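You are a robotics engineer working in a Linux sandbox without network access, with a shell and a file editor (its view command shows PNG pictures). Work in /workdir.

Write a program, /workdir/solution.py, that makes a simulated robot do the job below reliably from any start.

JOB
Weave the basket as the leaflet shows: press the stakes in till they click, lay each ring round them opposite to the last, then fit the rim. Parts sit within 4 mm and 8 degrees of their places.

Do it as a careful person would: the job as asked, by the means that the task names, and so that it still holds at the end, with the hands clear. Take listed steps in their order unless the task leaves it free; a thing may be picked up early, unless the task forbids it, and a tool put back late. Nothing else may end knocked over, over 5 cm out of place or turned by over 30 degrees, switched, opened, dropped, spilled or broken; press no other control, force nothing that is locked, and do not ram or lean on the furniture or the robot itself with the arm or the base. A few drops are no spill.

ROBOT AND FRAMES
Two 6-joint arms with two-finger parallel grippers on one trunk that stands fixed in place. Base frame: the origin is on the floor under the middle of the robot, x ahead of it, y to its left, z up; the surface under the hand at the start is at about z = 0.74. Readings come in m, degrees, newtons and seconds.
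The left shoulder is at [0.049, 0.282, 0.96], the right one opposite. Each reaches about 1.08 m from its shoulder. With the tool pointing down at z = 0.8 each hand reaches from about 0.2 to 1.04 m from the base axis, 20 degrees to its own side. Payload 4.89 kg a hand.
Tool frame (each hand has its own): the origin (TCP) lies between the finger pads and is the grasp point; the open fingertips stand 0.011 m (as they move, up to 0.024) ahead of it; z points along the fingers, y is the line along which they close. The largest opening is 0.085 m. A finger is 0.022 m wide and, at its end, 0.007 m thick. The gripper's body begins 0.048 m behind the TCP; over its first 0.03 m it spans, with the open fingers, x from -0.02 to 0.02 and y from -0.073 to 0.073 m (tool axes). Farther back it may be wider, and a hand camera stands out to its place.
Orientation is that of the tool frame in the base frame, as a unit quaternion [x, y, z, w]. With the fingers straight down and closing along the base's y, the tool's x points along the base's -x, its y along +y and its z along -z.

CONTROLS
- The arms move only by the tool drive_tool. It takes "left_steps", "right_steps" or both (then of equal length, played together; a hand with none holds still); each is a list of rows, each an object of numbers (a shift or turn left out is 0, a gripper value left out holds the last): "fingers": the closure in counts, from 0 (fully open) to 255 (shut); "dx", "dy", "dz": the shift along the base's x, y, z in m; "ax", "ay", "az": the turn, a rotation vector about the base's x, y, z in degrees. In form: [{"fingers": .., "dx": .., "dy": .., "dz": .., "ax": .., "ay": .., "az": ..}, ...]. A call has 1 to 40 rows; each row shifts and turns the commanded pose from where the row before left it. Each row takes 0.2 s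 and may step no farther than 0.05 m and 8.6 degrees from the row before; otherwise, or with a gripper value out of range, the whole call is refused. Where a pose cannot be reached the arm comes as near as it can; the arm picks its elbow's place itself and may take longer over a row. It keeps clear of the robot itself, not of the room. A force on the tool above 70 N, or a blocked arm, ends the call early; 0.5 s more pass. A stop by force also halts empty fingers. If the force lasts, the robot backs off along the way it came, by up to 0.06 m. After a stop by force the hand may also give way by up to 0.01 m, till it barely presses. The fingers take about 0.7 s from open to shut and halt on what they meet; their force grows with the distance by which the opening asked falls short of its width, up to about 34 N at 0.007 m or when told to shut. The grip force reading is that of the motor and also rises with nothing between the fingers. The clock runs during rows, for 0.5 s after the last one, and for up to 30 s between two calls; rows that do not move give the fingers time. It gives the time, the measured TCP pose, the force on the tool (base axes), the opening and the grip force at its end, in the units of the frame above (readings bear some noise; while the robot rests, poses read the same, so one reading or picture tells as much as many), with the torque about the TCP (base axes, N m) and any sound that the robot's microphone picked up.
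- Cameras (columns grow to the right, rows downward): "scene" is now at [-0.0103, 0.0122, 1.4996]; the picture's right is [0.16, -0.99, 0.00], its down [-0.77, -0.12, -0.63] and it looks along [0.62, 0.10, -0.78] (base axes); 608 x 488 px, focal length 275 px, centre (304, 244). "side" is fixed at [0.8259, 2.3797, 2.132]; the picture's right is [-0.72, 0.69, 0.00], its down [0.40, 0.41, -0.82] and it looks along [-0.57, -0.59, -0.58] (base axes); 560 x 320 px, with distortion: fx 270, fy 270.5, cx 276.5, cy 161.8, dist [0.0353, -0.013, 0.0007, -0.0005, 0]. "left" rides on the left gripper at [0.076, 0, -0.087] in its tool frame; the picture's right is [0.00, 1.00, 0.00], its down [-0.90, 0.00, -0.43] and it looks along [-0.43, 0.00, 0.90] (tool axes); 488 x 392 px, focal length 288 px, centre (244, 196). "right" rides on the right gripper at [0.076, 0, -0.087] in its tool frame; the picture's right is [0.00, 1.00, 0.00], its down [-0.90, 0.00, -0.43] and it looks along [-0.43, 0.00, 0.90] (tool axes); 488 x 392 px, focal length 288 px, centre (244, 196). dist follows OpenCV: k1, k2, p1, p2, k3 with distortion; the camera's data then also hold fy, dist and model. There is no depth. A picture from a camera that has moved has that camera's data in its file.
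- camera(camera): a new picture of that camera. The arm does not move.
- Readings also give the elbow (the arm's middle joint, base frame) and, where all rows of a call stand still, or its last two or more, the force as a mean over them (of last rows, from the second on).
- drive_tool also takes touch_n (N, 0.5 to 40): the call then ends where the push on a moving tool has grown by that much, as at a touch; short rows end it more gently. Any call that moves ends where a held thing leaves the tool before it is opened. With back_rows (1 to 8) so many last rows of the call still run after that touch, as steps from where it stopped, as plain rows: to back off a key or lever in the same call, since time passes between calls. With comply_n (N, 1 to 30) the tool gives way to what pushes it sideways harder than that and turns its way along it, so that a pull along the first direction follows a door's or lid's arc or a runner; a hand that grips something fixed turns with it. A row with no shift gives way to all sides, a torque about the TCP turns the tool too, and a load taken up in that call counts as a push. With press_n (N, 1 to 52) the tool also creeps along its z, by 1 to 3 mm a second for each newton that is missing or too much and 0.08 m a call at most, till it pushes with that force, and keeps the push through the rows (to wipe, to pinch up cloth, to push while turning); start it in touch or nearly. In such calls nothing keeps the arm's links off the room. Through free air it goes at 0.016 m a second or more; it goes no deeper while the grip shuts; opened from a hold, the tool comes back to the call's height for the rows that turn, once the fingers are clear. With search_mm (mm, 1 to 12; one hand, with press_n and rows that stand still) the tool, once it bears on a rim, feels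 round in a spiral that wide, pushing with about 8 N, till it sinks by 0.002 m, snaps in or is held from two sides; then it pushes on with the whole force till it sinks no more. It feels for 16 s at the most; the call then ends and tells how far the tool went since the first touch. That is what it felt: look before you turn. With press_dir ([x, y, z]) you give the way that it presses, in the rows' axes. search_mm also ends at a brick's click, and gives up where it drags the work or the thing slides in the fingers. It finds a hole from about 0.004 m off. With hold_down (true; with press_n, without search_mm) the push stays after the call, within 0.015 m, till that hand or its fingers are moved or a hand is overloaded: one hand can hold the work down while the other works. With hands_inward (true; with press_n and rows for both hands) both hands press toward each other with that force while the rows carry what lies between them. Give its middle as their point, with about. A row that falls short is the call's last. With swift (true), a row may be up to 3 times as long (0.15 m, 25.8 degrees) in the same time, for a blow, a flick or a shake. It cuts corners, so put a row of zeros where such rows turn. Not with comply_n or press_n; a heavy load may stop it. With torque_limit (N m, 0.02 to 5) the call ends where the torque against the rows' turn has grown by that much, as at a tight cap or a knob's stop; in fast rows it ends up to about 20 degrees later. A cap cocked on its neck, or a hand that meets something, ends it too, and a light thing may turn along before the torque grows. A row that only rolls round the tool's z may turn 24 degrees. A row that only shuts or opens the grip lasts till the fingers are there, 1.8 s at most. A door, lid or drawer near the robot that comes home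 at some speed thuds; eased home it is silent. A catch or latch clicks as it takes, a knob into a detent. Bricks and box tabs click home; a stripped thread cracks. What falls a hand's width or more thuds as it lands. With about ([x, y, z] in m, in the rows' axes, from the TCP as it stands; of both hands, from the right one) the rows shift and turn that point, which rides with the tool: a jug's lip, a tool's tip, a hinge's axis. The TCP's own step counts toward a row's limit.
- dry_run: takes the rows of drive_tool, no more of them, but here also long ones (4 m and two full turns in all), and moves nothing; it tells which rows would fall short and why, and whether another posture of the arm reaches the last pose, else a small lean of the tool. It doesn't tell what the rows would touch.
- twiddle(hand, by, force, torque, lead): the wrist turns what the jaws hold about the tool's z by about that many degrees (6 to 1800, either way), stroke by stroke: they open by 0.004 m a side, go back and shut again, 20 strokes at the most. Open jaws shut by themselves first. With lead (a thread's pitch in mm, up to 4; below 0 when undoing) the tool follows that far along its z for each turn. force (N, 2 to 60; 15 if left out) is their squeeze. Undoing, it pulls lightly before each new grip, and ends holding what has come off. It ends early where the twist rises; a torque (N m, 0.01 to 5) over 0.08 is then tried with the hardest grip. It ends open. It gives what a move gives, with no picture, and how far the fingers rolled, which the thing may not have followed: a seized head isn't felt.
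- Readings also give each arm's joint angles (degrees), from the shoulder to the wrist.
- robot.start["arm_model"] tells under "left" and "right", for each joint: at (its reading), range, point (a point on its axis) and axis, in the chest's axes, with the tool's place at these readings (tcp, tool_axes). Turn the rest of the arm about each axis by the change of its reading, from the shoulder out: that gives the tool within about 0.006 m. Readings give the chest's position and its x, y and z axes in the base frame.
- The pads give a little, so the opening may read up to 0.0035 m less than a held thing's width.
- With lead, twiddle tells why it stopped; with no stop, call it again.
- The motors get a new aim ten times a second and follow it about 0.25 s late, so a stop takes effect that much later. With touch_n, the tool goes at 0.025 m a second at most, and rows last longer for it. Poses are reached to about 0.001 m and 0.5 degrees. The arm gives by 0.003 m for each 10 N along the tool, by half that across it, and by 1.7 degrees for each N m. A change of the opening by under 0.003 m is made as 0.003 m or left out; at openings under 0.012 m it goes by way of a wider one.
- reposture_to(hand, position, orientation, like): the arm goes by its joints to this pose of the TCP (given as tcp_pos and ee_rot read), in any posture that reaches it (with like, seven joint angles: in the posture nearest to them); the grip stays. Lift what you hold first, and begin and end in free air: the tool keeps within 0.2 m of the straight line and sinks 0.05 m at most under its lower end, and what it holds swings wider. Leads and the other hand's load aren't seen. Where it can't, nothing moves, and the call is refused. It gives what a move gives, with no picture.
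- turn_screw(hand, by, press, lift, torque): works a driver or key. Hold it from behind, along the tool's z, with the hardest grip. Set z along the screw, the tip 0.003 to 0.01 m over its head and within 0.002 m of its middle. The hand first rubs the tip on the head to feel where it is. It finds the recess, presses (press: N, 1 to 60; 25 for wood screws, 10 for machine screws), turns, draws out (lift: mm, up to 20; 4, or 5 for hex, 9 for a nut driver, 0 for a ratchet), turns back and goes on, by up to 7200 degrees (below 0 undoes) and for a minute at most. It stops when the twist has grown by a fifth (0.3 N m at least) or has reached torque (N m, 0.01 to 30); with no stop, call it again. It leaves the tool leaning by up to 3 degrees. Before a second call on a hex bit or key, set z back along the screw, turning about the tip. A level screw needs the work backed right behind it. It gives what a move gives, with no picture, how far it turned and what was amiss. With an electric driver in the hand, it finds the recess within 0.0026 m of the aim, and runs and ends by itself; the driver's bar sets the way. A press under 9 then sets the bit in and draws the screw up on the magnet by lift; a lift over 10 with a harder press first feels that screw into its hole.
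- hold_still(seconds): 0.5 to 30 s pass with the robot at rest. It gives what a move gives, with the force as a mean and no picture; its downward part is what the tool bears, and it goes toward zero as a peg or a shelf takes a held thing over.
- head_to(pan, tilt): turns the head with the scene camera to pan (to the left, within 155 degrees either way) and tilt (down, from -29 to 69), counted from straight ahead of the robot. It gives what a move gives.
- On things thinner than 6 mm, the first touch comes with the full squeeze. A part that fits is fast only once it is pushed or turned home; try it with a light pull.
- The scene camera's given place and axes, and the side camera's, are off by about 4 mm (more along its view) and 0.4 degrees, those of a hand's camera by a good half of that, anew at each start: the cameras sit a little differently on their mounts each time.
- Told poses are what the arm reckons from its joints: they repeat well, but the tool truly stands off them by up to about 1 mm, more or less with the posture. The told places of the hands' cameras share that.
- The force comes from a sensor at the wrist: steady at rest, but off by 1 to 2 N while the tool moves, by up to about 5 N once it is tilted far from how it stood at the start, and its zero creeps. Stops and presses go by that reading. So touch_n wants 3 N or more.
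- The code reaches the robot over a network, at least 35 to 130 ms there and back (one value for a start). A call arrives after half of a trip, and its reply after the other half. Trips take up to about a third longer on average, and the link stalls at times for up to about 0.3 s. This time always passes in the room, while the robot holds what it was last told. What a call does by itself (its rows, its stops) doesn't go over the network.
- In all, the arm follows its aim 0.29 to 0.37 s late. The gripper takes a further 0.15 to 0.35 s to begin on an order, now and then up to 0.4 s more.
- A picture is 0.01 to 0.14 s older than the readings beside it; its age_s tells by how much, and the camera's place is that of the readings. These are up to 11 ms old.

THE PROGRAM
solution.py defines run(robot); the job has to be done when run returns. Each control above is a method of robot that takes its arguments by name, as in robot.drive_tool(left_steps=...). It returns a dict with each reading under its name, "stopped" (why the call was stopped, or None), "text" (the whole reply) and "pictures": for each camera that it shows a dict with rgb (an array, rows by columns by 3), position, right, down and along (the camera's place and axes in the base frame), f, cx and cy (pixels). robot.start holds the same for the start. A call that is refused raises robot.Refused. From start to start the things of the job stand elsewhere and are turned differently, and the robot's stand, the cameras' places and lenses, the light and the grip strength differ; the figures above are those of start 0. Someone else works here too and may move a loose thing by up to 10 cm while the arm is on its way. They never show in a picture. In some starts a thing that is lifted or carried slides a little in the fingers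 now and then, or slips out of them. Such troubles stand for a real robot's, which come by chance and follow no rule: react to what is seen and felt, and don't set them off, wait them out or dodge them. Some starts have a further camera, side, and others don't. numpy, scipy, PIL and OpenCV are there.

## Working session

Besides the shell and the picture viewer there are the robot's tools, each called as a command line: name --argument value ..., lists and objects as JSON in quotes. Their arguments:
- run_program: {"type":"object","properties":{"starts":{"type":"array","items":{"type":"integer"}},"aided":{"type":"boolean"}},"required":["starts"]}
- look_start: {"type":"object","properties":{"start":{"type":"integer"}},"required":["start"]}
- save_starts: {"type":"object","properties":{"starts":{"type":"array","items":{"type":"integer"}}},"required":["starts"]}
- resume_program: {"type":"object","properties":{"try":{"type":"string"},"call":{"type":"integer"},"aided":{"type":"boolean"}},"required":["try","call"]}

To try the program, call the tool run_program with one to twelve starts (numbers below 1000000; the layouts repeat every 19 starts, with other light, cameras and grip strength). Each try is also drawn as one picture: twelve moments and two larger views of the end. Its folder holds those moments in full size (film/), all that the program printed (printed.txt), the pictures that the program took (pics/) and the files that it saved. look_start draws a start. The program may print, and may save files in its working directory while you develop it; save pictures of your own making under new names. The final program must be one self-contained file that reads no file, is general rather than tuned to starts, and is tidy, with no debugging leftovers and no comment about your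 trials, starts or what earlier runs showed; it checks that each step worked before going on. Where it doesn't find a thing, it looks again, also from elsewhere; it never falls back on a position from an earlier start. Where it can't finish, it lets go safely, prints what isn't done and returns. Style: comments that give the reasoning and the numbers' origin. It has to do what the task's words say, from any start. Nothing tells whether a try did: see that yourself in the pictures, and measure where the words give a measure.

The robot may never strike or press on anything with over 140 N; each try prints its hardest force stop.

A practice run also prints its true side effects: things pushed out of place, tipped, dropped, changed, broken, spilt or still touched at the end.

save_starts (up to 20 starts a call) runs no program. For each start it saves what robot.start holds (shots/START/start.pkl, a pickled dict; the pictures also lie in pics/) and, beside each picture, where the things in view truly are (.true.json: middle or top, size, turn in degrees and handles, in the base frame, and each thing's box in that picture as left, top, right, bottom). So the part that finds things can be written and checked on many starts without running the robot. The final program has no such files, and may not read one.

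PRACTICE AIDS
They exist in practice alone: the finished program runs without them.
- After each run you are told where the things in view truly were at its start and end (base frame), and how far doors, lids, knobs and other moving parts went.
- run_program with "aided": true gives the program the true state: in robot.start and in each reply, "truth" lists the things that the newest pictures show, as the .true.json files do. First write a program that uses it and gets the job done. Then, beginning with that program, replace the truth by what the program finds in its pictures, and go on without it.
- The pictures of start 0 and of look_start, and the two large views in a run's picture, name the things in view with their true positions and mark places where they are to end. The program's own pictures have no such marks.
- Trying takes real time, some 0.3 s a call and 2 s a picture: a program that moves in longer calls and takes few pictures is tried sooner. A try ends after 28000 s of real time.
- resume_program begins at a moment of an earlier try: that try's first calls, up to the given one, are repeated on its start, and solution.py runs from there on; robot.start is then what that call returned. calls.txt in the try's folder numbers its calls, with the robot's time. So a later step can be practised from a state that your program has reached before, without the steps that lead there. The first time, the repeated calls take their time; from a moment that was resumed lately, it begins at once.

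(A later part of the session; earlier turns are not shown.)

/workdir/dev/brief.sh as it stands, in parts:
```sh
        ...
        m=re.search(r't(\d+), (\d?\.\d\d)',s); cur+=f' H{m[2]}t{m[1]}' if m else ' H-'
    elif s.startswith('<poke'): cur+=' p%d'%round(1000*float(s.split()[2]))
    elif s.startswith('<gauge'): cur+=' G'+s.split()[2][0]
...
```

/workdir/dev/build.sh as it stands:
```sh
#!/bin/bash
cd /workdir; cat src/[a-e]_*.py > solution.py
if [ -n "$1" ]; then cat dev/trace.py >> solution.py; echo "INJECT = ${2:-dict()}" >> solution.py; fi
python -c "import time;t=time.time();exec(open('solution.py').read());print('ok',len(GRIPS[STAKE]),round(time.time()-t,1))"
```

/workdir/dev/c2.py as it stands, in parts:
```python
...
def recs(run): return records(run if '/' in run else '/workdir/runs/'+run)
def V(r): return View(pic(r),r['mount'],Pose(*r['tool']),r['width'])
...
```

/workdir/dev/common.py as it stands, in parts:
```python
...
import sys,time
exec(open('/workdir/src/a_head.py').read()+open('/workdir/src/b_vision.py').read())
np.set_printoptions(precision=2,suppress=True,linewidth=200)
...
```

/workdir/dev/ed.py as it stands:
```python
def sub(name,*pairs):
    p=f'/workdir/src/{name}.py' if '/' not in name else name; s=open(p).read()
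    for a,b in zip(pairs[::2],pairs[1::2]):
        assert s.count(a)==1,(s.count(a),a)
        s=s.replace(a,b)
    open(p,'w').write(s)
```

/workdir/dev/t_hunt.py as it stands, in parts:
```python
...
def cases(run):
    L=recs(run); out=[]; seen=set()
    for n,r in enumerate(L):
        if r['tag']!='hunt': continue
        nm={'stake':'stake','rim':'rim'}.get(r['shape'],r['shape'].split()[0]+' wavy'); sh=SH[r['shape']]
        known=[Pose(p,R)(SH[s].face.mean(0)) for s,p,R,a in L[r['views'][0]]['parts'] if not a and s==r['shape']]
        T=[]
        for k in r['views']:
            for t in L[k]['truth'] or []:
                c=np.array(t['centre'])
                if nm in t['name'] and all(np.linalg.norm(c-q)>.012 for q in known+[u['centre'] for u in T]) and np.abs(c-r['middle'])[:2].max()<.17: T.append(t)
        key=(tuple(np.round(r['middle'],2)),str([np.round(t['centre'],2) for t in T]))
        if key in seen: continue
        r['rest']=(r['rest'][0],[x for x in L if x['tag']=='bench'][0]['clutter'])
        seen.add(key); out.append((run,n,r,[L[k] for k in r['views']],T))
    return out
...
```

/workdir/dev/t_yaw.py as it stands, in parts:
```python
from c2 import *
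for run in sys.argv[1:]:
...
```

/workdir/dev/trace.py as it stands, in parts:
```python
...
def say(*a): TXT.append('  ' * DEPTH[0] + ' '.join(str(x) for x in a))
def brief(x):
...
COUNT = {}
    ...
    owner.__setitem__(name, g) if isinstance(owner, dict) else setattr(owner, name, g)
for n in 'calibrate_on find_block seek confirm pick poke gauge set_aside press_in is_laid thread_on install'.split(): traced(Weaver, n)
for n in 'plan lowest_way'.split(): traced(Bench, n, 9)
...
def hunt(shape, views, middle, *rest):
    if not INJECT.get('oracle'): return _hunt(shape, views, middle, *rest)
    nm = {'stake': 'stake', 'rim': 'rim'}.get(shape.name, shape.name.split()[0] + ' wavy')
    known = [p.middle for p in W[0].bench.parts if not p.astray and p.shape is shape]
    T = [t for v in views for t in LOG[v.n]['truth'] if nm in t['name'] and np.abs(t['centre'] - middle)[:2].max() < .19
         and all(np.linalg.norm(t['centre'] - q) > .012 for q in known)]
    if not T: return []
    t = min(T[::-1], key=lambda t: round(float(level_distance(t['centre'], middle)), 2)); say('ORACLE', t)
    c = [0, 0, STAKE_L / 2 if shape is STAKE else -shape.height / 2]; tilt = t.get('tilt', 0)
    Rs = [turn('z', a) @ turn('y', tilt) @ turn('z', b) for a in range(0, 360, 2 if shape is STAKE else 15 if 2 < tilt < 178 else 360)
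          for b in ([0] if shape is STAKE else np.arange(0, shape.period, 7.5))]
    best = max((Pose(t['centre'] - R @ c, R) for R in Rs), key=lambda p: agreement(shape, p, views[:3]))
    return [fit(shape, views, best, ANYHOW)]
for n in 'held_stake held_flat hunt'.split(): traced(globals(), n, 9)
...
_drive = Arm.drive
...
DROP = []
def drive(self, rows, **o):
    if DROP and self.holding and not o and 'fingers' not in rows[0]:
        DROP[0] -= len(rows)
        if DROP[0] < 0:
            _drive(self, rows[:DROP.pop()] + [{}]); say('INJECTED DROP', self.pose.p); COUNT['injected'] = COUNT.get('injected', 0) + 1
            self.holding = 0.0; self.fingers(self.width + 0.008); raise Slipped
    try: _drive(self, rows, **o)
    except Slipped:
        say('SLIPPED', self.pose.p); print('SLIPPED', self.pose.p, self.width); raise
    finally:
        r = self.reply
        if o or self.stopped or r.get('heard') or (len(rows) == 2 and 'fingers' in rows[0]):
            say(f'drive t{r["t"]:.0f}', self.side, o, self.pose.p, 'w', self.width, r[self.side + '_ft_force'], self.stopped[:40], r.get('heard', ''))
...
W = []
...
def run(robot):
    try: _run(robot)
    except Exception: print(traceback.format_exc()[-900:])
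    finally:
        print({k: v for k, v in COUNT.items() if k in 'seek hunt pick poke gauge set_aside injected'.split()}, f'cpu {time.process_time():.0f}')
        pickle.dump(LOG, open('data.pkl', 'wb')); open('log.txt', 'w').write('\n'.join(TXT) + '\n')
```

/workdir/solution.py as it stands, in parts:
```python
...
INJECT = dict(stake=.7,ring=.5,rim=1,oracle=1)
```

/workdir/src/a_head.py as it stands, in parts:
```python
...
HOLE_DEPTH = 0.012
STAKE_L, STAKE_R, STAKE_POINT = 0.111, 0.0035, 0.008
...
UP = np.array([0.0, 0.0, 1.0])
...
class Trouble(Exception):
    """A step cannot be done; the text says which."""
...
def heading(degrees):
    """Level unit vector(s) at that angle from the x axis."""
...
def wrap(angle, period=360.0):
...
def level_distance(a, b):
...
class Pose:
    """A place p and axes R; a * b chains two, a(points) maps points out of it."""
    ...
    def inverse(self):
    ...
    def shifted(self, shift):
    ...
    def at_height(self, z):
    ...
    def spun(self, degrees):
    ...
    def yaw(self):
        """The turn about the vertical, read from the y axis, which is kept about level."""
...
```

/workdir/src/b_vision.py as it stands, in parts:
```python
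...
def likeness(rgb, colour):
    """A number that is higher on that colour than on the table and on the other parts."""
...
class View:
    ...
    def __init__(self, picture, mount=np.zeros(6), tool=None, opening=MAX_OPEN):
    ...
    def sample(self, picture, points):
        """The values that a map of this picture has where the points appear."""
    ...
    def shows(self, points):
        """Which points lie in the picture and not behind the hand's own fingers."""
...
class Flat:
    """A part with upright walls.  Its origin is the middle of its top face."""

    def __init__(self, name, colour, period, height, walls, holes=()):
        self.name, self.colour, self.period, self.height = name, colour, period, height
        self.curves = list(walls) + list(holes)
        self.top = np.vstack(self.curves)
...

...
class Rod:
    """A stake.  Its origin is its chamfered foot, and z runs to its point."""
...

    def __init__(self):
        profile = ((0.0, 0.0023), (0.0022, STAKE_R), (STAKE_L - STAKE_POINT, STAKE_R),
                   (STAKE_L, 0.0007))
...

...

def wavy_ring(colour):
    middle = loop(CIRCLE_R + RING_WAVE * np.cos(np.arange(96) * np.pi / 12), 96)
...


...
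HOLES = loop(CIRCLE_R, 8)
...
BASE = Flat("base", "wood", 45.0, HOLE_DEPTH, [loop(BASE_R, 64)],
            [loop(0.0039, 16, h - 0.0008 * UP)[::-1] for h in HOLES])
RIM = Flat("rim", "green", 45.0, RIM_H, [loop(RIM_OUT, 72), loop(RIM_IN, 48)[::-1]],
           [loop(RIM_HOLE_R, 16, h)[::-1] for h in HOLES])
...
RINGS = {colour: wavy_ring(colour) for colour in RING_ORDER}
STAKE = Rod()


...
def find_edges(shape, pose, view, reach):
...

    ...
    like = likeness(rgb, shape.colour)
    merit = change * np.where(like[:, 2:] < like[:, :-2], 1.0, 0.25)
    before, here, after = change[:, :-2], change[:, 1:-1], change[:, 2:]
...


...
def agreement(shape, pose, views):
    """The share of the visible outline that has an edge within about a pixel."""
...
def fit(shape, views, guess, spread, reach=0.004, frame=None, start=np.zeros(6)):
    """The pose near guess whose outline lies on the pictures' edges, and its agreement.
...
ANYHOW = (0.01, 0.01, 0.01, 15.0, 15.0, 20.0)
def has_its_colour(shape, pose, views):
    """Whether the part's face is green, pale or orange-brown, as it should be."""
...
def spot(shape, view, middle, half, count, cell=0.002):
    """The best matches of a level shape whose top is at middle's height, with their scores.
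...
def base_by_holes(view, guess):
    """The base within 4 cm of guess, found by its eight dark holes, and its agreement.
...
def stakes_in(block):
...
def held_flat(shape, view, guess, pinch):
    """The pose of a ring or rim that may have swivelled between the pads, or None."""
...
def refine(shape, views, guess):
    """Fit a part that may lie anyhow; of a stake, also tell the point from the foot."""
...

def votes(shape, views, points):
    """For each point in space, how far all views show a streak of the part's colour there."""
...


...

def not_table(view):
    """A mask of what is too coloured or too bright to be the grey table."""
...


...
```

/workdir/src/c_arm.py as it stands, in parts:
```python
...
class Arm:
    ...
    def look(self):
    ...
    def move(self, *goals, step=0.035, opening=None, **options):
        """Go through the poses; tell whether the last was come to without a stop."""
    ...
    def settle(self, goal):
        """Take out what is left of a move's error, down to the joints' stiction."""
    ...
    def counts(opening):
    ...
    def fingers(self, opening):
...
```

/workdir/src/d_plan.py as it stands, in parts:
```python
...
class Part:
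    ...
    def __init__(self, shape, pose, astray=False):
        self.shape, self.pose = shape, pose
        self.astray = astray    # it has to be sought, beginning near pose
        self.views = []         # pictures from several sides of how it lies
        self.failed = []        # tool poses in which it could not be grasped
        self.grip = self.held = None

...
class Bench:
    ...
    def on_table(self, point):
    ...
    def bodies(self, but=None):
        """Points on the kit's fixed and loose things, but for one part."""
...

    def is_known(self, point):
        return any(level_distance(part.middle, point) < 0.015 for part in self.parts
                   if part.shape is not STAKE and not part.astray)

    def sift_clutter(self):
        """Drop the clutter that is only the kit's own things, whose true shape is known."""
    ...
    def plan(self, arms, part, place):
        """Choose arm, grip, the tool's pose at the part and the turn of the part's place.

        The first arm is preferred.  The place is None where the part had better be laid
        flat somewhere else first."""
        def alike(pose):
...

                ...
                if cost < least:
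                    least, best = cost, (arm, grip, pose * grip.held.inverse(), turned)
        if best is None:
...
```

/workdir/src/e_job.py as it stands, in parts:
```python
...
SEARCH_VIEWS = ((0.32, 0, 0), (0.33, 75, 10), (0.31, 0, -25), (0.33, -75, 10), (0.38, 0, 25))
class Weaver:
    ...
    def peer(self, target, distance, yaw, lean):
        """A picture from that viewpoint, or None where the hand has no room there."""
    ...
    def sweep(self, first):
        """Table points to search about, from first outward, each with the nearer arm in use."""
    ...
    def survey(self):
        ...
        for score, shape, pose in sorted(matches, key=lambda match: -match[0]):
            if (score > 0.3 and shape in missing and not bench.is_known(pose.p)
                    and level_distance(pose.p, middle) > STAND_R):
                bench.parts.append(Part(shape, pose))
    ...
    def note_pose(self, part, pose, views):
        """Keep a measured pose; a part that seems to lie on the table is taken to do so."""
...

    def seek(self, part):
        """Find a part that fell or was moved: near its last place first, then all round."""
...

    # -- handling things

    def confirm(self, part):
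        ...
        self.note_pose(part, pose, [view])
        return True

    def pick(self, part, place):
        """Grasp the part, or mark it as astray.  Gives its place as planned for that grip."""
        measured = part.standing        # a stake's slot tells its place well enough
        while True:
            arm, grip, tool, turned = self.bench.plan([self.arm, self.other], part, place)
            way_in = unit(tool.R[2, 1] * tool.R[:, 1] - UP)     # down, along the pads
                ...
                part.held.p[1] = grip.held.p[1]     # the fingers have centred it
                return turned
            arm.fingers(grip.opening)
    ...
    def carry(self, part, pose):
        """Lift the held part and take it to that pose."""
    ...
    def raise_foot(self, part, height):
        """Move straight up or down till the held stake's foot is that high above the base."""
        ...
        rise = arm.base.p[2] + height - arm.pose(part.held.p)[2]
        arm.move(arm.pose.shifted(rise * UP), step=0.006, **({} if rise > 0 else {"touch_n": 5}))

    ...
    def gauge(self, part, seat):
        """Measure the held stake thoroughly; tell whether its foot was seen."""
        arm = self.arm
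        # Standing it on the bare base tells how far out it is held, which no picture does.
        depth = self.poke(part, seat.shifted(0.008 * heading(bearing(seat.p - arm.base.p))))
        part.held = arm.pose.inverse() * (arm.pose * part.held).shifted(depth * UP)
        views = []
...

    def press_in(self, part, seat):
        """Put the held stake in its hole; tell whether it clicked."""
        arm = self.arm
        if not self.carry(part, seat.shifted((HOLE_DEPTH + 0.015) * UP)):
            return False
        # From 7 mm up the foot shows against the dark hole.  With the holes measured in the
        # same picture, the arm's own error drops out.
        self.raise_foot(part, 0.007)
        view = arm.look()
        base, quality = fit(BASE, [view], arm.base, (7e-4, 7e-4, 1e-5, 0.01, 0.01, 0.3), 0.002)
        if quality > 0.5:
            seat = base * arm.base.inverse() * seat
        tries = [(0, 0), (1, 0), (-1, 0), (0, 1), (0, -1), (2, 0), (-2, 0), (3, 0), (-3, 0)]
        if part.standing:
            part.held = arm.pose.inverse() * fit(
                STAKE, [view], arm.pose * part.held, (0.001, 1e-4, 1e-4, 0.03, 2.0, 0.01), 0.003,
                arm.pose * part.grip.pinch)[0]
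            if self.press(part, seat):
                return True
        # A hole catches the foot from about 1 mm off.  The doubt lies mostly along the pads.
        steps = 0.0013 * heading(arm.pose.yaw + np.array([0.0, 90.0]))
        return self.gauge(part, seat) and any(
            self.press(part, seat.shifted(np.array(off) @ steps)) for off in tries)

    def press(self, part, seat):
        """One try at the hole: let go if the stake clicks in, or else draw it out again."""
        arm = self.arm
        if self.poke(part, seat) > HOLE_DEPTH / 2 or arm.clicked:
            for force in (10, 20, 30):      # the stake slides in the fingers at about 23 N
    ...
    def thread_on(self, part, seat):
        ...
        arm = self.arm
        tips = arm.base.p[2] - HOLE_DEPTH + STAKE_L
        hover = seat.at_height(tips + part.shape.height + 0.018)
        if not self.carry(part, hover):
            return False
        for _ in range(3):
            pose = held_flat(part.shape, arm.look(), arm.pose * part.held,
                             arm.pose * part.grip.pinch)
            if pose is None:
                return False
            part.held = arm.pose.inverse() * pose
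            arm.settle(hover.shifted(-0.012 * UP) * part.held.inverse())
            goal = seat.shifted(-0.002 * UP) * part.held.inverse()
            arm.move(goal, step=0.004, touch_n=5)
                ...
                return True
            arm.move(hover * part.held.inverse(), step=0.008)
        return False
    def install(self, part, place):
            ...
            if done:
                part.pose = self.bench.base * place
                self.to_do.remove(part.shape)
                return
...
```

View /workdir/v/m.png

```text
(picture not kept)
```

```bash
cd /workdir
cd dev; cat > t_up.py <<'E'
from c2 import *
import c2
def upq(run):
    L=recs(run); b=[x for x in L if x['tag']=='bench'][0]; B=Pose(*b['base']); K=Pose(*b['block']); out={}
    H=[r for r in L if r['tag']=='hunt']; seen=set()
    for r in H:
        T=np.array([t['centre'] for k in r['views'] for t in L[k]['truth'] if 'stake' in t['name'] and t['tilt']<6]+[[0,0,0]])
        key=(tuple(np.round(r['middle'],1)),len({tuple(t) for t in T}))
        if key in seen: continue
        seen.add(key); W=[V(L[k]) for k in r['views']]
        Bn=base_by_holes(W[0],B)[0]; Bn=Pose(B.p,Bn.R)
        for kind,poses in (('slot',stakes_in(K)),('hole',[Bn*Pose(h-.0105*UP) for h in HOLES])):
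            for p in poses:
                if level_distance(p.p,r['middle'])>.12: continue
                occ=level_distance(T,p.p).min()<.008
                out.setdefault((kind,bool(occ)),[]).append(fit(STAKE,W,p,(.001,.001,.001,1,1,1),.002)[1])
    for k,v in sorted(out.items()): print(run,k,len(v),np.percentile(v,[0,10,50,90,100]))
for run in sys.argv[1:]: upq(run)
E
python t_up.py 010_start1 010_start5
sed 's/^from c2 import \*/from c2 import *\nsrc=open("..\/src\/b_vision.py").read(); exec(src.replace("1.0, 0.25)","1.0, 1.0 if shape is STAKE else 0.25)"))/' t_up.py > t_up2.py; python t_up2.py 010_start1 010_start5
```

```text
010_start1 ('hole', False) 26 [0.123 0.156 0.188 0.254 0.272]
010_start1 ('hole', True) 4 [0.555 0.577 0.632 0.662 0.673]
010_start1 ('slot', False) 16 [0.08  0.116 0.175 0.7   0.735]
010_start1 ('slot', True) 15 [0.346 0.412 0.555 0.639 0.775]
010_start5 ('hole', False) 47 [0.105 0.13  0.167 0.237 0.502]
010_start5 ('hole', True) 2 [0.465 0.472 0.5   0.529 0.536]
010_start5 ('slot', False) 16 [0.056 0.077 0.157 0.21  0.289]
010_start5 ('slot', True) 8 [0.397 0.448 0.513 0.576 0.587]
010_start1 ('hole', False) 26 [0.157 0.211 0.245 0.325 0.33 ]
010_start1 ('hole', True) 4 [0.725 0.743 0.788 0.806 0.813]
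010_start1 ('slot', False) 16 [0.105 0.155 0.214 0.75  0.767]
010_start1 ('slot', True) 15 [0.486 0.522 0.657 0.739 0.82 ]
010_start5 ('hole', False) 47 [0.164 0.191 0.243 0.31  0.545]
010_start5 ('hole', True) 2 [0.708 0.712 0.731 0.75  0.754]
010_start5 ('slot', False) 16 [0.128 0.138 0.238 0.294 0.323]
010_start5 ('slot', True) 8 [0.481 0.531 0.609 0.632 0.635]
```

```bash
cd /workdir && cp -r src /tmp/src_1300 && PYTHONPATH=dev python - <<'E'
from ed import sub
s=open('src/b_vision.py').read()
a=s.index('def votes('); b=s.index('def not_table(')
new='''def bands(shape, view):
    """A map, from 0 to 1, of where a picture from about 0.3 m shows a band like the part's."""
    if shape is not STAKE:
        like = likeness(view.rgb, shape.colour)
        wide = 35 if shape is RIM else 15       # pixels: more than the band spans
        streaks = cv2.morphologyEx(like, cv2.MORPH_TOPHAT,
                                   cv2.getStructuringElement(cv2.MORPH_ELLIPSE, (wide, wide)))
        return np.clip(5 * (streaks / (np.abs(like) + 40) - 0.08), 0, 1)
    # A stake may be lighter or darker than its ground.  It has two straight edges 7 px apart.
    rgb, best = np.log(view.rgb + 30), 0.0
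    for x, y, _ in heading(np.arange(0.0, 180.0, 12.0)):
        line = np.zeros((21, 21), np.float32)
        line[np.int32(10.5 + np.arange(-10, 11) * y), np.int32(10.5 + np.arange(-10, 11) * x)] = 1
        smooth = cv2.filter2D(rgb, -1, line / line.sum())
        across = [cv2.warpAffine(smooth, np.float32([[1, 0, -step * y], [0, 1, step * x]]), None,
                                 borderMode=cv2.BORDER_REPLICATE) for step in (-5.5, -1.2, 1.2, 5.5)]
        one, within, other = np.linalg.norm(np.diff(across, axis=0), axis=3)
        best = np.maximum(best, np.minimum(one, other) - within / 2)
    return cv2.dilate(np.clip(4 * (best - 0.05), 0, 1), np.ones((3, 3)))


def votes(shape, views, points):
    """For each point in space, how far all views show a band like the part's there."""
    total, count = np.zeros(points.shape[:-1]), np.zeros(points.shape[:-1])
    for view in views:
        shown = view.shows(points)
        total += shown * np.log(0.1 + 0.9 * view.sample(bands(shape, view), points))
        count += shown
    return np.maximum(np.exp(total / np.maximum(count, 1)) - 0.1, 0) * (count >= 3)


def hunt(shape, views, middle, known, clutter):
    """Seek a fallen part in any pose above the table point middle, by several views.

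    Random poses through the best-voted points are thinned out and shaken in turn, and
    the last few fitted to the edges.  The known points and the clutter are left out."""
    cell, random = 0.004, np.random.default_rng(0)
    corner, size = middle - [0.2, 0.2, 0.0], np.array([101, 101, 38])
    points = corner + cell * np.moveaxis(np.indices(size), 0, -1)
    volume = votes(shape, views, points)
    volume *= np.isinf(cKDTree(known).query(points, distance_upper_bound=0.0045)[0])
    volume *= cKDTree(clutter[:, :2]).query(points[:, :, :1, :2])[0] > 0.008
    volume[[0, -1]] = volume[:, [0, -1]] = volume[:, :, [0, -1]] = 0
    chance = volume.ravel() ** 5 + 1e-12
    count = 40000
    seeds = points.reshape(-1, 3)[random.choice(chance.size, count, p=chance / chance.sum())]
    face = shape.face[::max(1, len(shape.face) // 25)]
    centre = shape.face.mean(0)
    # A ring mostly comes to rest nearly flat.  A stake is laid through a second voted point.
    slope = random.normal(0, 1, count) * random.choice([3.0, 15.0, 45.0], count)
    spins = random.uniform(0, 360, (2, count))
    if shape is STAKE:
        chords = seeds[random.integers(count, size=(count, 8))] - seeds[:, None]
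        x, y, z = chords[np.arange(count), np.abs(np.linalg.norm(chords, axis=2) - 0.05).argmin(1)].T
        slope, spins[1] = np.degrees([np.arctan2(np.hypot(x, y), z), np.arctan2(y, x)])
    axes = Rotation.from_euler("zyz", np.c_[spins[0], slope, spins[1]], degrees=True).as_matrix()
    places = seeds - np.einsum("nij,nj->ni", axes, random.choice(face - centre, count))
    for blur in (1.0, 0.8, 0.6, 0.4):
        at = (places[:, None] + (face - centre) @ axes.transpose(0, 2, 1) - corner) / cell
        scores = map_coordinates(volume, at.T, order=1).mean(0)
        order = np.argsort(-scores)
        # At most five from each 2 cm cube, so that one false lead cannot crowd out the rest.
        taken, best = {}, []
        for i in order[:6000]:
            cube = tuple(np.int32(places[i] // 0.02))
            taken[cube] = taken.get(cube, 0) + 1
            if taken[cube] <= 5 and len(best) < 300:
                best.append(i)
        leads = [Pose(places[i] - axes[i] @ centre, axes[i]) for i in best]
        shake = random.normal(0, blur, (len(best), 40, 6)) * (np.arange(40) > 0)[:, None]
        shake, best = shake.reshape(-1, 6), np.repeat(best, 40)
        slides = shake[:, :3] * (0.002, 0.002, 0.012 if shape is STAKE else 0.002)
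        places = places[best] + np.einsum("nij,nj->ni", axes[best], slides)
        axes = Rotation.from_rotvec(3 * shake[:, 3:], degrees=True).as_matrix() @ axes[best]
    rough = []
    while leads and len(rough) < 30:
        rough.append(fit(shape, views, leads[0], ANYHOW))
        tried = cKDTree(leads[0](shape.face))
        leads = [pose for pose in leads if tried.query(pose(face))[0].mean() > 0.005]
    rough = sorted((f for f in rough if has_its_colour(shape, f[0], views)), key=lambda f: -f[1])
    return sorted((refine(shape, views, pose) for pose, _ in rough[:5]), key=lambda f: -f[1])


'''
open('src/b_vision.py','w').write(s[:a]+new+s[b:])
sub('b_vision','''    def __init__(self):
        profile =''','''    def __init__(self, darker):
        self.darker = darker    # how much an edge counts where the stake is darker than its ground
        profile =''',
'STAKE = Rod()\n','STAKE, STAKE_OVER_HOLE = Rod(0.8), Rod(0.25)\n',
'like[:, :-2], 1.0, 0.25)','like[:, :-2], 1.0, shape.darker)',
'''    """A part with upright walls.  Its origin is the middle of its top face."""
''','''    """A part with upright walls.  Its origin is the middle of its top face."""

    darker = 0.25       # how much an edge counts that has more of the part's colour outside
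''')
sub('/workdir/dev/t_hunt.py',"key=(tuple(np.round(r['middle'],2)),str([np.round(t['centre'],2) for t in T]))",
"key=(tuple(np.round(r['middle']/(.1 if not T else 1))),str(sorted(tuple(np.round(np.array(t['centre'])/.03)) for t in T)))")
E
cd dev; time OMP_NUM_THREADS=1 timeout 550 python t_hunt.py '009*' '010*' | cut -c1-170
```

```text
/009_start0 30 [(49, 90)] [(0, 92), (0, 92), (0, 92)]
/009_start0 116 [(84, 90)] [(0, 96), (0, 96), (0, 96)]
/009_start1 29 [(0, 0)] [(0, 86), (0, 86), (228, 56)]
/009_start1 128 [(47, 84)] [(0, 96), (130, 48), (125, 47)]
/009_start1 176 [(151, 84)] [(1, 94), (1, 94), (10, 68)]
/009_start5 29 [(56, 90)] [(0, 96), (0, 96), (0, 96)]
/009_start5 165 [(60, 90), (1, 0)] [(1, 94), (1, 94), (0, 94)]
/009_start5 315 [(60, 90), (51, 90)] [(0, 92), (0, 92), (0, 91)]
/010_start1 21 [(1, 0)] [(1, 70), (176, 53), (114, 43)]
/010_start1 33 [(143, 0)] [(169, 66), (166, 63), (164, 62)]
/010_start1 87 [(59, 90), (58, 90)] [(0, 95), (0, 95), (180, 49)]
/010_start1 98 [(2, 90)] [(0, 95), (0, 95), (0, 95)]
/010_start1 105 [(83, 90)] [(0, 95), (0, 95), (0, 95)]
/010_start1 118 [(0, 0)] [(40, 64), (30, 58), (101, 53)]
/010_start1 140 [(63, 90)] [(0, 95), (0, 95), (142, 61)]
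/010_start1 147 [(1, 90)] [(0, 94), (132, 51), (150, 50)]
/010_start1 158 [(2, 0)] [(90, 46), (89, 42), (163, 41)]
/010_start1 175 [(1, 1)] [(114, 52), (130, 50), (127, 49)]
/010_start1 183 [(0, 0), (91, 0)] [(24, 63), (62, 58), (11, 55)]
/010_start1 193 [(144, 0)] [(255, 60), (25, 59), (261, 58)]
/010_start5 21 [(0, 0)] [(1, 68), (239, 55), (98, 55)]
/010_start5 86 [(54, 90)] [(1, 95), (0, 95), (188, 65)]
/010_start5 97 [(2, 90)] [(1, 91), (1, 91), (171, 63)]
/010_start5 126 [(88, 90)] [(0, 93), (0, 93), (0, 93)]
/010_start5 177 [(143, 6), (0, 1)] [(18, 57), (12, 56), (24, 54)]
/010_start5 187 [(1, 90), (44, 94)] [(1, 91), (1, 91), (1, 86)]
/010_start5 220 [(21, 90), (39, 90)] [(1, 95), (1, 95), (1, 92)]
/010_start5 270 [(215, 6), (1, 0)] [(16, 67), (54, 53), (180, 53)]
/010_start5 280 [(27, 90), (40, 90), (59, 90)] [(0, 95), (0, 95), (1, 90)]
/010_start5 287 [(159, 6), (2, 90), (64, 90), (57, 90)] [(1, 94), (1, 91), (1, 91)]
/010_start5 305 [(2, 84), (40, 90), (60, 90)] [(1, 87), (1, 87), (1, 87)]
/010_start5 352 [(1, 90), (62, 94), (43, 90), (61, 90)] [(1, 93), (1, 93), (1, 92)]
/010_start5 366 [(89, 6), (31, 90), (164, 94), (147, 90), (71, 90)] [(1, 94), (1, 94), (0, 92)]
/010_start5 373 [(82, 6), (5, 90), (86, 90)] [(1, 94), (1, 94), (1, 93)]
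/010_start5 434 [(1, 1)] [(29, 59), (33, 58), (20, 56)]
/010_start5 445 [(115, 6)] [(1, 74), (284, 48), (305, 46)]
/010_start5 461 [(136, 6), (88, 85), (141, 94), (112, 90), (114, 90)] [(84, 58), (74, 56), (39, 56)]
/010_start5 483 [(3, 90), (59, 90), (46, 90), (64, 90)] [(1, 95), (1, 95), (1, 94)]
/010_start5 512 [(10, 90), (59, 90), (51, 90), (63, 90)] [(1, 95), (1, 95), (1, 95)]
/010_start5 556 [(13, 90), (59, 90), (71, 90), (50, 90), (63, 90)] [(0, 96), (1, 96), (0, 96)]
/010_start5 563 [(149, 6), (40, 90), (101, 90), (102, 90), (93, 90), (35, 90)] [(1, 93), (1, 93), (1, 93)]
/010_start5 574 [(69, 90), (58, 90), (69, 90), (50, 90), (2, 90)] [(1, 95), (1, 94), (1, 92)]
/010_start5 680 [(69, 90), (62, 90), (123, 90), (59, 90), (2, 90)] [(48, 93), (1, 92), (1, 91)]
/010_start5 746 [(14, 6), (122, 90), (129, 84)] [(0, 92), (72, 92), (0, 91)]
/010_start5 752 [(115, 6), (133, 111)] [(1, 87), (13, 61), (83, 57)]
/010_start5 758 [(136, 6), (49, 90), (116, 90), (135, 90), (130, 90), (89, 90)] [(0, 93), (48, 93), (0, 92)]
/010_start5 769 [(5, 95), (61, 90), (122, 90), (64, 90), (6, 90)] [(68, 92), (0, 91), (0, 90)]
/010_start5 780 [(31, 83), (61, 90), (121, 90), (67, 90), (2, 90)] [(1, 94), (1, 91), (1, 90)]
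49 negatives [(75, 'rt5', 231), (69, 'rt1', 217), (65, 'rt1', 56), (64, 'rt5', 340), (63, 'rt5', 66), (63, 'rt5', 50), (63, 'rt1', 47), (63, 'rt0', 77), (63, 'rt0', 60), 
real	3m51.175s
user	7m13.003s
sys	0m1.866s
```

```bash
cd /workdir && PYTHONPATH=dev python - <<'E'
from ed import sub
sub('b_vision','''def wavy_ring(colour):''','''class Fence:
    """The eight stakes as they stand in the base, in the base's frame."""

    colour, darker = "cream", 1.0

    @staticmethod
    def outline(eye):
        feet = HOLES - HOLE_DEPTH * UP
        points, normals, weights = zip(*(STAKE.outline(eye - foot) for foot in feet))
        points = [some + foot for some, foot in zip(points, feet)]
        return np.vstack(points), np.vstack(normals), np.concatenate(weights)


def wavy_ring(colour):''')
sub('d_plan','''        self.astray = astray    # it has to be sought, beginning near pose
''','''        self.astray = astray    # it has to be sought, beginning near pose
        self.place = None       # its pose on the base, once it is fitted
''',
'''                    least, best = cost, (arm, grip, pose * grip.held.inverse(), turned)''',
'''                    seat = turned and arm.base.inverse() * turned
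                    least, best = cost, (arm, grip, pose * grip.held.inverse(), seat)''',
'''        """Choose arm, grip, the tool's pose at the part and the turn of the part's place.

        The first arm is preferred.  The place is None where the part had better be laid
        flat somewhere else first."""''','''        """Choose arm, grip, the tool's pose at the part, and the seat: where to let it go.

        The first arm is preferred.  Place and seat are in the frame of the basket's base.
        The seat is None where the part had better be laid flat somewhere else first."""''')
s=open('src/e_job.py').read()
a=s.index('    def seek('); b=s.index('    # -- handling things')
s=s[:a]+'''    def upright(self, part, views):
        """Poses in which the stake is seen to stand: in a slot or hole, or where it was let go."""
        bench = self.bench
        poses = (stakes_in(self.block) + [Pose(bench.on_table(part.pose.p))]
                 + [bench.base * Pose(hole - (HOLE_DEPTH - 0.0015) * UP) for hole in HOLES])
        fits = [fit(STAKE, views, pose, (0.001, 0.001, 0.001, 1.0, 1.0, 1.0), 0.002)
                for pose in poses if not bench.is_known(STAKE, pose.p)]
        # Unlit from the side, an upright stake has faint edges: half of them may be missed.
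        return [pose for pose, quality in sorted(fits, key=lambda f: -f[1]) if quality > 0.42]

    def seek(self, part):
        """Find a part that fell or was moved: near its last place first, then all round."""
        shape, bench = part.shape, self.bench
        for middle in self.sweep(part.middle):
            views, found = [], []
            for view in filter(None, (self.peer(middle, *view) for view in SEARCH_VIEWS)):
                views.append(view)
                if shape is not STAKE:
                    found = [pose for pose, score in
                             spot(shape, view, middle + shape.height * UP, 0.25, 5)
                             if score > 0.55 and not bench.is_known(shape, pose.p)]
                if found:
                    break
            else:
                self.follow_base(views)
                found = [pose for pose, quality in
                         hunt(shape, views, middle, bench.bodies(), bench.clutter) if quality > 0.72]
                if shape is STAKE:
                    found += self.upright(part, views)
            if found:
                self.note_pose(part, found[0], views)
                part.views = views
                bench.sift_clutter()
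                return
        raise Trouble(f"a {shape.name} is not to be found")

    def follow_base(self, views):
        """Measure how far the base has turned on its stand; give its pose as the views show it."""
        shape = BASE if STAKE in self.to_do else Fence
        for yaws in ((0, 3, -3), range(-21, 22, 3)):
            pose, quality = max((fit(shape, views, self.arm.base.spun(yaw),
                                     (7e-4, 7e-4, 1e-5, 0.01, 0.01, 3.0), 0.002) for yaw in yaws),
                                key=lambda found: found[1])
            # Half way between two holes only the base's round edge would agree.
            if quality > 0.2 + agreement(shape, pose.spun(22.5), views):
                turned = pose.yaw - self.arm.base.yaw
                for owner in self.arms + [self.bench]:
                    owner.base = owner.base.spun(turned)
                for part in self.bench.parts:
                    part.pose = self.bench.base * part.place if part.place else part.pose
                return pose
        return self.arm.base

'''+s[b:]
a=s.index('    def press_in('); b=s.index('    def press(self')
s=s[:a]+'''    def press_in(self, part, seat):
        """Put the held stake in its hole; tell whether it clicked."""
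        arm = self.arm
        if not self.carry(part, arm.base * seat.at_height(0.015)):
            return False
        # From 7 mm up the foot shows against the dark hole.  With the holes measured in the
        # same picture, the arm's own error drops out.
        self.raise_foot(part, 0.007)
        view = arm.look()
        hole = self.follow_base([view]) * seat
        if part.standing:
            part.held = arm.pose.inverse() * fit(
                STAKE_OVER_HOLE, [view], arm.pose * part.held,
                (0.001, 1e-4, 1e-4, 0.03, 2.0, 0.01), 0.003, arm.pose * part.grip.pinch)[0]
            if self.press(part, hole):
                return True
        if not self.gauge(part, hole):
            return False
        # A hole catches the foot from about 1 mm off.  The doubt lies mostly along the pads.
        steps = 0.0013 * heading(arm.pose.yaw + np.array([0.0, 90.0]))
        for off in ((0, 0), (1, 0), (-1, 0), (0, 1), (0, -1), (2, 0), (-2, 0), (3, 0), (-3, 0)):
            self.raise_foot(part, 0.007)
            hole = self.follow_base([arm.look()]) * seat
            if self.press(part, hole.shifted(off @ steps)):
                return True
        return False

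'''+s[b:]
open('src/e_job.py','w').write(s)
sub('e_job','''                    return True
        self.raise_foot(part, 0.007)
        return False''','''                    return True
        return False''',
'''        """One try at the hole: let go if the stake clicks in, or else draw it out again."""''',
'''        """One try at the hole; tell whether the stake clicked in and was let go."""''',
'''        # Standing it on the bare base tells how far out it is held, which no picture does.
''','''        # Standing it on the bare base tells how far out it is held, which no picture does.
        self.raise_foot(part, 0.007)
''',
'''        arm.move(arm.pose.shifted(rise * UP), step=0.006, **({} if rise > 0 else {"touch_n": 5}))''',
'''        if rise > 0.001:
            arm.move(arm.pose.shifted(rise * UP), step=0.006)
        elif rise < -0.001:
            arm.move(arm.pose.shifted(rise * UP), step=0.006, touch_n=5)''',
'not bench.is_known(pose.p)\n                    and','not bench.is_known(shape, pose.p)\n                    and',
'arm, grip, tool, turned =','arm, grip, tool, seat =','return turned','return seat',
'Gives its place as planned for that grip.','Gives its seat as planned for that grip.',
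'''        tips = arm.base.p[2] - HOLE_DEPTH + STAKE_L
        hover = seat.at_height(tips + part.shape.height + 0.018)
        if not self.carry(part, hover):
            return False
        for _ in range(3):
            pose = held_flat(part.shape, arm.look(), arm.pose * part.held,
                             arm.pose * part.grip.pinch)
            if pose is None:
                return False
            part.held = arm.pose.inverse() * pose
            arm.settle(hover.shifted(-0.012 * UP) * part.held.inverse())
            goal = seat.shifted(-0.002 * UP) * part.held.inverse()''',
'''        hover = seat.at_height(STAKE_L - HOLE_DEPTH + part.shape.height + 0.018)
        if not self.carry(part, arm.base * hover):
            return False
        for _ in range(3):
            view = arm.look()
            pose = held_flat(part.shape, view, arm.pose * part.held, arm.pose * part.grip.pinch)
            if pose is None:
                return False
            part.held = arm.pose.inverse() * pose
            self.follow_base([view])
            arm.settle(arm.base * hover.shifted(-0.012 * UP) * part.held.inverse())
            goal = arm.base * seat.shifted(-0.002 * UP) * part.held.inverse()''',
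'arm.move(hover * part.held.inverse(), step=0.008)','arm.move(arm.base * hover * part.held.inverse(), step=0.008)',
'part.pose = self.bench.base * place\n','part.place, part.pose = place, self.bench.base * place\n')
sub('d_plan','''    def is_known(self, point):
        return any(level_distance(part.middle, point) < 0.015 for part in self.parts
                   if part.shape is not STAKE and not part.astray)''','''    def is_known(self, shape, point):
        """Whether a known part, a stake or else a flat one like the shape, has its middle there."""
        return any(level_distance(part.middle, point) < 0.015 for part in self.parts
                   if (part.shape is STAKE) == (shape is STAKE) and not part.astray)''')
sub('/workdir/dev/trace.py',
"return [fit(shape, views, best, ANYHOW)]","p, q = fit(shape, views, best, ANYHOW); return [(p, q + (tilt > 3 or shape is not STAKE))]",
"_drive(self, rows[:DROP.pop()] + [{}]); say(","rows = rows[:DROP.pop()] + [{}]; rows[max(0, len(rows) - 4)]['fingers'] = self.counts(self.width + 0.008); self.holding = 0.0\n            _drive(self, rows); say(",
"self.holding = 0.0; self.fingers(self.width + 0.008); raise Slipped","raise Slipped",
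"def drive(self, rows, **o):\n","def drive(self, rows, **o):\n    COUNT['drive'] = COUNT.get('drive', 0) + 1\n    if COUNT['drive'] > INJECT.get('budget', 700): raise RuntimeError('budget')\n",
"'calibrate_on find_block seek","'follow_base upright calibrate_on find_block seek",
"'seek hunt pick poke","'drive seek hunt pick poke")
sub('/workdir/dev/brief.sh',"    elif s.startswith('<poke')","""    elif s.startswith('>follow_base'):
        t=' '+re.search(r'y-?\\d+',s.split('=')[-1])[0].replace('y-0','y0').replace('y','b')
        if t!=globals().get('last'): cur+=t
        last=t
    elif s.startswith('>upright'): cur+=' U%d'%s.split('=')[-1].count('P')
    elif s.startswith('<poke')""")
E
dev/build.sh dev "dict(stake=.6,ring=.6,rim=1,oracle=1)"; cd dev; python - <<'E'
from c2 import *
# offline check of follow_base on hover views
for run,step in (('009_start0',1),('010_start5',25)):
    L=recs(run); B=Pose(*[x for x in L if x['tag']=='bench'][0]['base']); out=[]
    idx=[n for n,r in enumerate(L) if r['tag']=='look' and (r['width']<.01 or abs(r['width']-.076)<.003 or abs(r['width']-.0216)<.002)]
    for n in idx[::step]:
        r=L[n]; v=V(r); sh=BASE if r['width']<.01 else Fence
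        F=[fit(sh,[v],B.spun(y),(7e-4,7e-4,1e-5,.01,.01,3.),.002) for y in range(-21,22,3)]
        p,q=max(F,key=lambda f:f[1]); wrong=max(f[1]-agreement(sh,f[0].spun(22.5),[v]) for f in F if abs(wrap(f[0].yaw-p.yaw,45))>2)
        out.append(f"{n}{'BF'[sh is Fence]} y{p.yaw:.1f} d{q-agreement(sh,p.spun(22.5),[v]):.2f}/{wrong:.2f}")
    print(run,'; '.join(out))
E
```

```text
ok 753 0.3
009_start0 16B y-0.1 d0.63/0.19; 17B y-0.1 d0.58/0.16; 18B y-0.1 d0.54/0.16; 19B y-0.1 d0.58/0.18; 20B y-0.1 d0.58/0.16; 21B y-0.1 d0.57/0.15; 22B y-0.2 d0.57/0.15; 23B y-0.2 d0.53/0.14; 24B y-0.1 d0.59/0.16; 88B y-0.1 d0.54/0.24; 89B y-0.3 d0.57/0.19; 90B y-0.7 d0.50/0.32; 91B y-0.5 d0.49/0.28; 92B y-0.3 d0.49/0.30; 93B y-0.4 d0.50/0.27; 94B y-1.5 d0.43/0.14; 95B y-1.6 d0.44/0.15; 96B y-1.5 d0.42/0.14; 97B y-1.6 d0.33/0.18; 137B y-0.9 d0.47/0.13; 138B y-2.1 d0.50/0.18; 139B y-1.8 d0.48/0.14; 140B y-1.8 d0.50/0.13; 142F y-1.5 d0.58/0.09; 145F y-1.6 d0.49/0.30; 148F y-1.6 d0.44/0.09; 151F y-1.6 d0.43/0.11; 154F y-1.5 d0.37/0.10; 157F y-1.5 d0.34/0.10; 160F y-1.4 d0.26/0.05; 163F y-2.0 d0.23/0.07; 166F y-1.1 d0.04/0.04
010_start5 77B y1.6 d0.55/0.09; 151B y3.8 d0.50/0.24; 224B y13.5 d0.51/0.11; 317B y13.6 d0.65/0.10; 419B y13.9 d0.57/0.13; 526B y13.9 d0.58/0.13; 614B y14.0 d0.53/0.12; 674B y14.3 d0.54/0.10; 760B y13.9 d0.52/0.13; 827B y14.2 d0.51/0.20
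```

```bash
cd /workdir && PYTHONPATH=dev python - <<'E'
s=open('src/e_job.py').read()
a=s.index('        for yaws in ((0, 3, -3)'); b=s.index('    # -- handling things')
s=s[:a]+'''        pose, quality = max((fit(shape, views, self.arm.base.spun(yaw),
                                 (7e-4, 7e-4, 1e-5, 0.01, 0.01, 3.0), 0.002)
                             for yaw in range(-21, 22, 3)), key=lambda found: found[1])
        # Half way between two holes only the base's round edge and chance edges would agree.
        if quality < 0.2 + agreement(shape, pose.spun(22.5), views):
            return self.arm.base
        turned = pose.yaw - self.arm.base.yaw
        for owner in self.arms + [self.bench]:
            owner.base = owner.base.spun(turned)
        for part in self.bench.parts:
            part.pose = self.bench.base * part.place if part.place else part.pose
        return pose

'''+s[b:]
open('src/e_job.py','w').write(s)
E
dev/build.sh dev "dict(stake=.6,ring=.6,rim=1,oracle=1)"
```

```text
ok 753 0.4
```

run_program --starts '[1,5]' --aided true

```text
start 1: the program ran to its end; ended at 1333 s after 716 calls; force stops 0; side effects: none; picture: runs/011_start1/film.png
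truly, at the start (base frame, m): orange wavy ring middle [0.575, 0.146, 0.745], turned -78.0 degrees; orange wavy ring middle [0.59, -0.248, 0.745], turned -45.0 degrees; white wavy ring middle [0.71, 0.283, 0.745], turned -83.0 degrees; green wavy ring middle [0.71, -0.122, 0.745], turned -52.0 degrees; green wavy ring middle [0.493, -0.026, 0.745], turned -67.0 degrees; white wavy ring middle [0.59, 0.282, 0.745], turned -38.0 degrees; orange wavy ring middle [0.715, -0.25, 0.745], turned -97.0 degrees; orange wavy ring middle [0.71, 0.157, 0.745], turned -45.0 degrees; basket rim middle [0.81, 0.017, 0.744], turned -80.0 degrees; rolled paper stake middle [0.808, -0.138, 0.802], turned 90.0 degrees; rolled paper stake middle [0.808, -0.178, 0.802], turned 90.0 degrees; rolled paper stake middle [0.808, -0.218, 0.802], turned 90.0 degrees; rolled paper stake middle [0.808, -0.258, 0.801], turned 90.0 degrees; rolled paper stake middle [0.852, -0.138, 0.802], turned 90.0 degrees; rolled paper stake middle [0.852, -0.177, 0.802], turned 90.0 degrees; rolled paper stake middle [0.852, -0.217, 0.802], turned 90.0 degrees
truly, at the end (base frame, m): orange wavy ring middle [0.657, 0.018, 0.783], turned -135.0 degrees; orange wavy ring middle [0.656, 0.018, 0.773], turned 2.0 degrees; white wavy ring middle [0.656, 0.017, 0.793], turned -88.0 degrees; green wavy ring middle [0.656, 0.016, 0.813], turned -88.0 degrees; green wavy ring middle [0.655, 0.018, 0.803], turned -43.0 degrees; white wavy ring middle [0.655, 0.018, 0.822], turned -44.0 degrees; orange wavy ring middle [0.655, 0.017, 0.842], turned -133.0 degrees; orange wavy ring middle [0.655, 0.018, 0.832], turned -88.0 degrees; basket rim middle [0.655, 0.018, 0.851], turned -43.0 degrees; rolled paper stake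 middle [0.626, 0.045, 0.812], turned 30.0 degrees; rolled paper stake middle [0.654, 0.057, 0.812], turned 136.0 degrees; rolled paper stake middle [0.628, -0.012, 0.812], turned -164.0 degrees; rolled paper stake middle [0.656, -0.023, 0.812], turned 30.0 degrees; rolled paper stake middle [0.615, 0.016, 0.812], turned 164.0 degrees; rolled paper stake middle [0.683, 0.046, 0.812], turned -178.0 degrees; rolled paper stake middle [0.695, 0.018, 0.812], turned -163.0 degrees
Done: eight stakes clicked in; eight rings and the rim seen in their places.
{'drive': 557, 'pick': 40, 'injected': 7, 'seek': 23, 'hunt': 12, 'gauge': 4, 'poke': 13, 'set_aside': 4} cpu 50

start 5: the program ran to its end; ended at 1167 s after 534 calls; force stops 0; side effects: none; picture: runs/011_start5/film.png
truly, at the start (base frame, m): orange wavy ring middle [0.669, 0.151, 0.745], turned -92.0 degrees; orange wavy ring middle [0.69, -0.247, 0.745], turned -45.0 degrees; white wavy ring middle [0.881, 0.291, 0.745], turned -93.0 degrees; green wavy ring middle [0.81, -0.122, 0.745], turned -52.0 degrees; green wavy ring middle [0.583, -0.048, 0.745], turned -111.0 degrees; white wavy ring middle [0.69, 0.283, 0.745], turned -38.0 degrees; orange wavy ring middle [0.81, -0.247, 0.745], turned -97.0 degrees; orange wavy ring middle [0.834, 0.17, 0.745], turned 13.0 degrees; basket rim middle [0.895, 0.021, 0.744], turned -80.0 degrees; rolled paper stake middle [0.908, -0.137, 0.802], turned 90.0 degrees; rolled paper stake middle [0.908, -0.177, 0.802], turned 90.0 degrees; rolled paper stake middle [0.952, -0.137, 0.802], turned 90.0 degrees; coin cell middle [0.67, -0.427, 0.756], turned -90.0 degrees; paper shade middle [0.76, -0.352, 0.775], turned -90.0 degrees; tea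 light body middle [0.67, -0.497, 0.747], turned -90.0 degrees; gold bead middle [0.74, -0.442, 0.749], turned 90.0 degrees
truly, at the end (base frame, m): orange wavy ring middle [0.756, 0.017, 0.773], turned 89.0 degrees; orange wavy ring middle [0.755, 0.019, 0.783], turned 44.0 degrees; white wavy ring middle [0.881, 0.291, 0.745], turned -93.0 degrees; green wavy ring middle [0.81, -0.122, 0.745], turned -52.0 degrees; green wavy ring middle [0.583, -0.048, 0.745], turned -111.0 degrees; white wavy ring middle [0.69, 0.283, 0.745], turned -38.0 degrees; orange wavy ring middle [0.81, -0.247, 0.745], turned -97.0 degrees; orange wavy ring middle [0.834, 0.17, 0.745], turned 13.0 degrees; basket rim middle [0.895, 0.021, 0.744], turned -80.0 degrees; rolled paper stake middle [0.727, 0.046, 0.812], turned 135.0 degrees; rolled paper stake middle [0.756, 0.058, 0.812], turned 135.0 degrees; rolled paper stake middle [0.716, 0.018, 0.812], turned 165.0 degrees; rolled paper stake middle [0.784, 0.046, 0.812], turned -159.0 degrees; rolled paper stake middle [0.796, 0.018, 0.812], turned -166.0 degrees; tea light body middle [0.67, -0.497, 0.747], turned -90.0 degrees; yellow painting t-shirt middle [0.662, 0.746, 0.772], its own corners (two of the hem, then the upper outer ends) [[0.741, 0.751, 0.741], [0.669, 0.742, 0.741], [0.612, 0.845, 0.741], [0.716, 0.67, 0.741]], the middle of its top edge [0.578, 0.769, 0.745], 20% lying open
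Stopped: a orange ring is not to be found.  Not fitted: orange ring, white ring, green ring, green ring, white ring, orange ring, orange ring, rim
{'drive': 386, 'pick': 21, 'poke': 10, 'injected': 4, 'seek': 12, 'hunt': 21, 'set_aside': 4, 'gauge': 2} cpu 50
```

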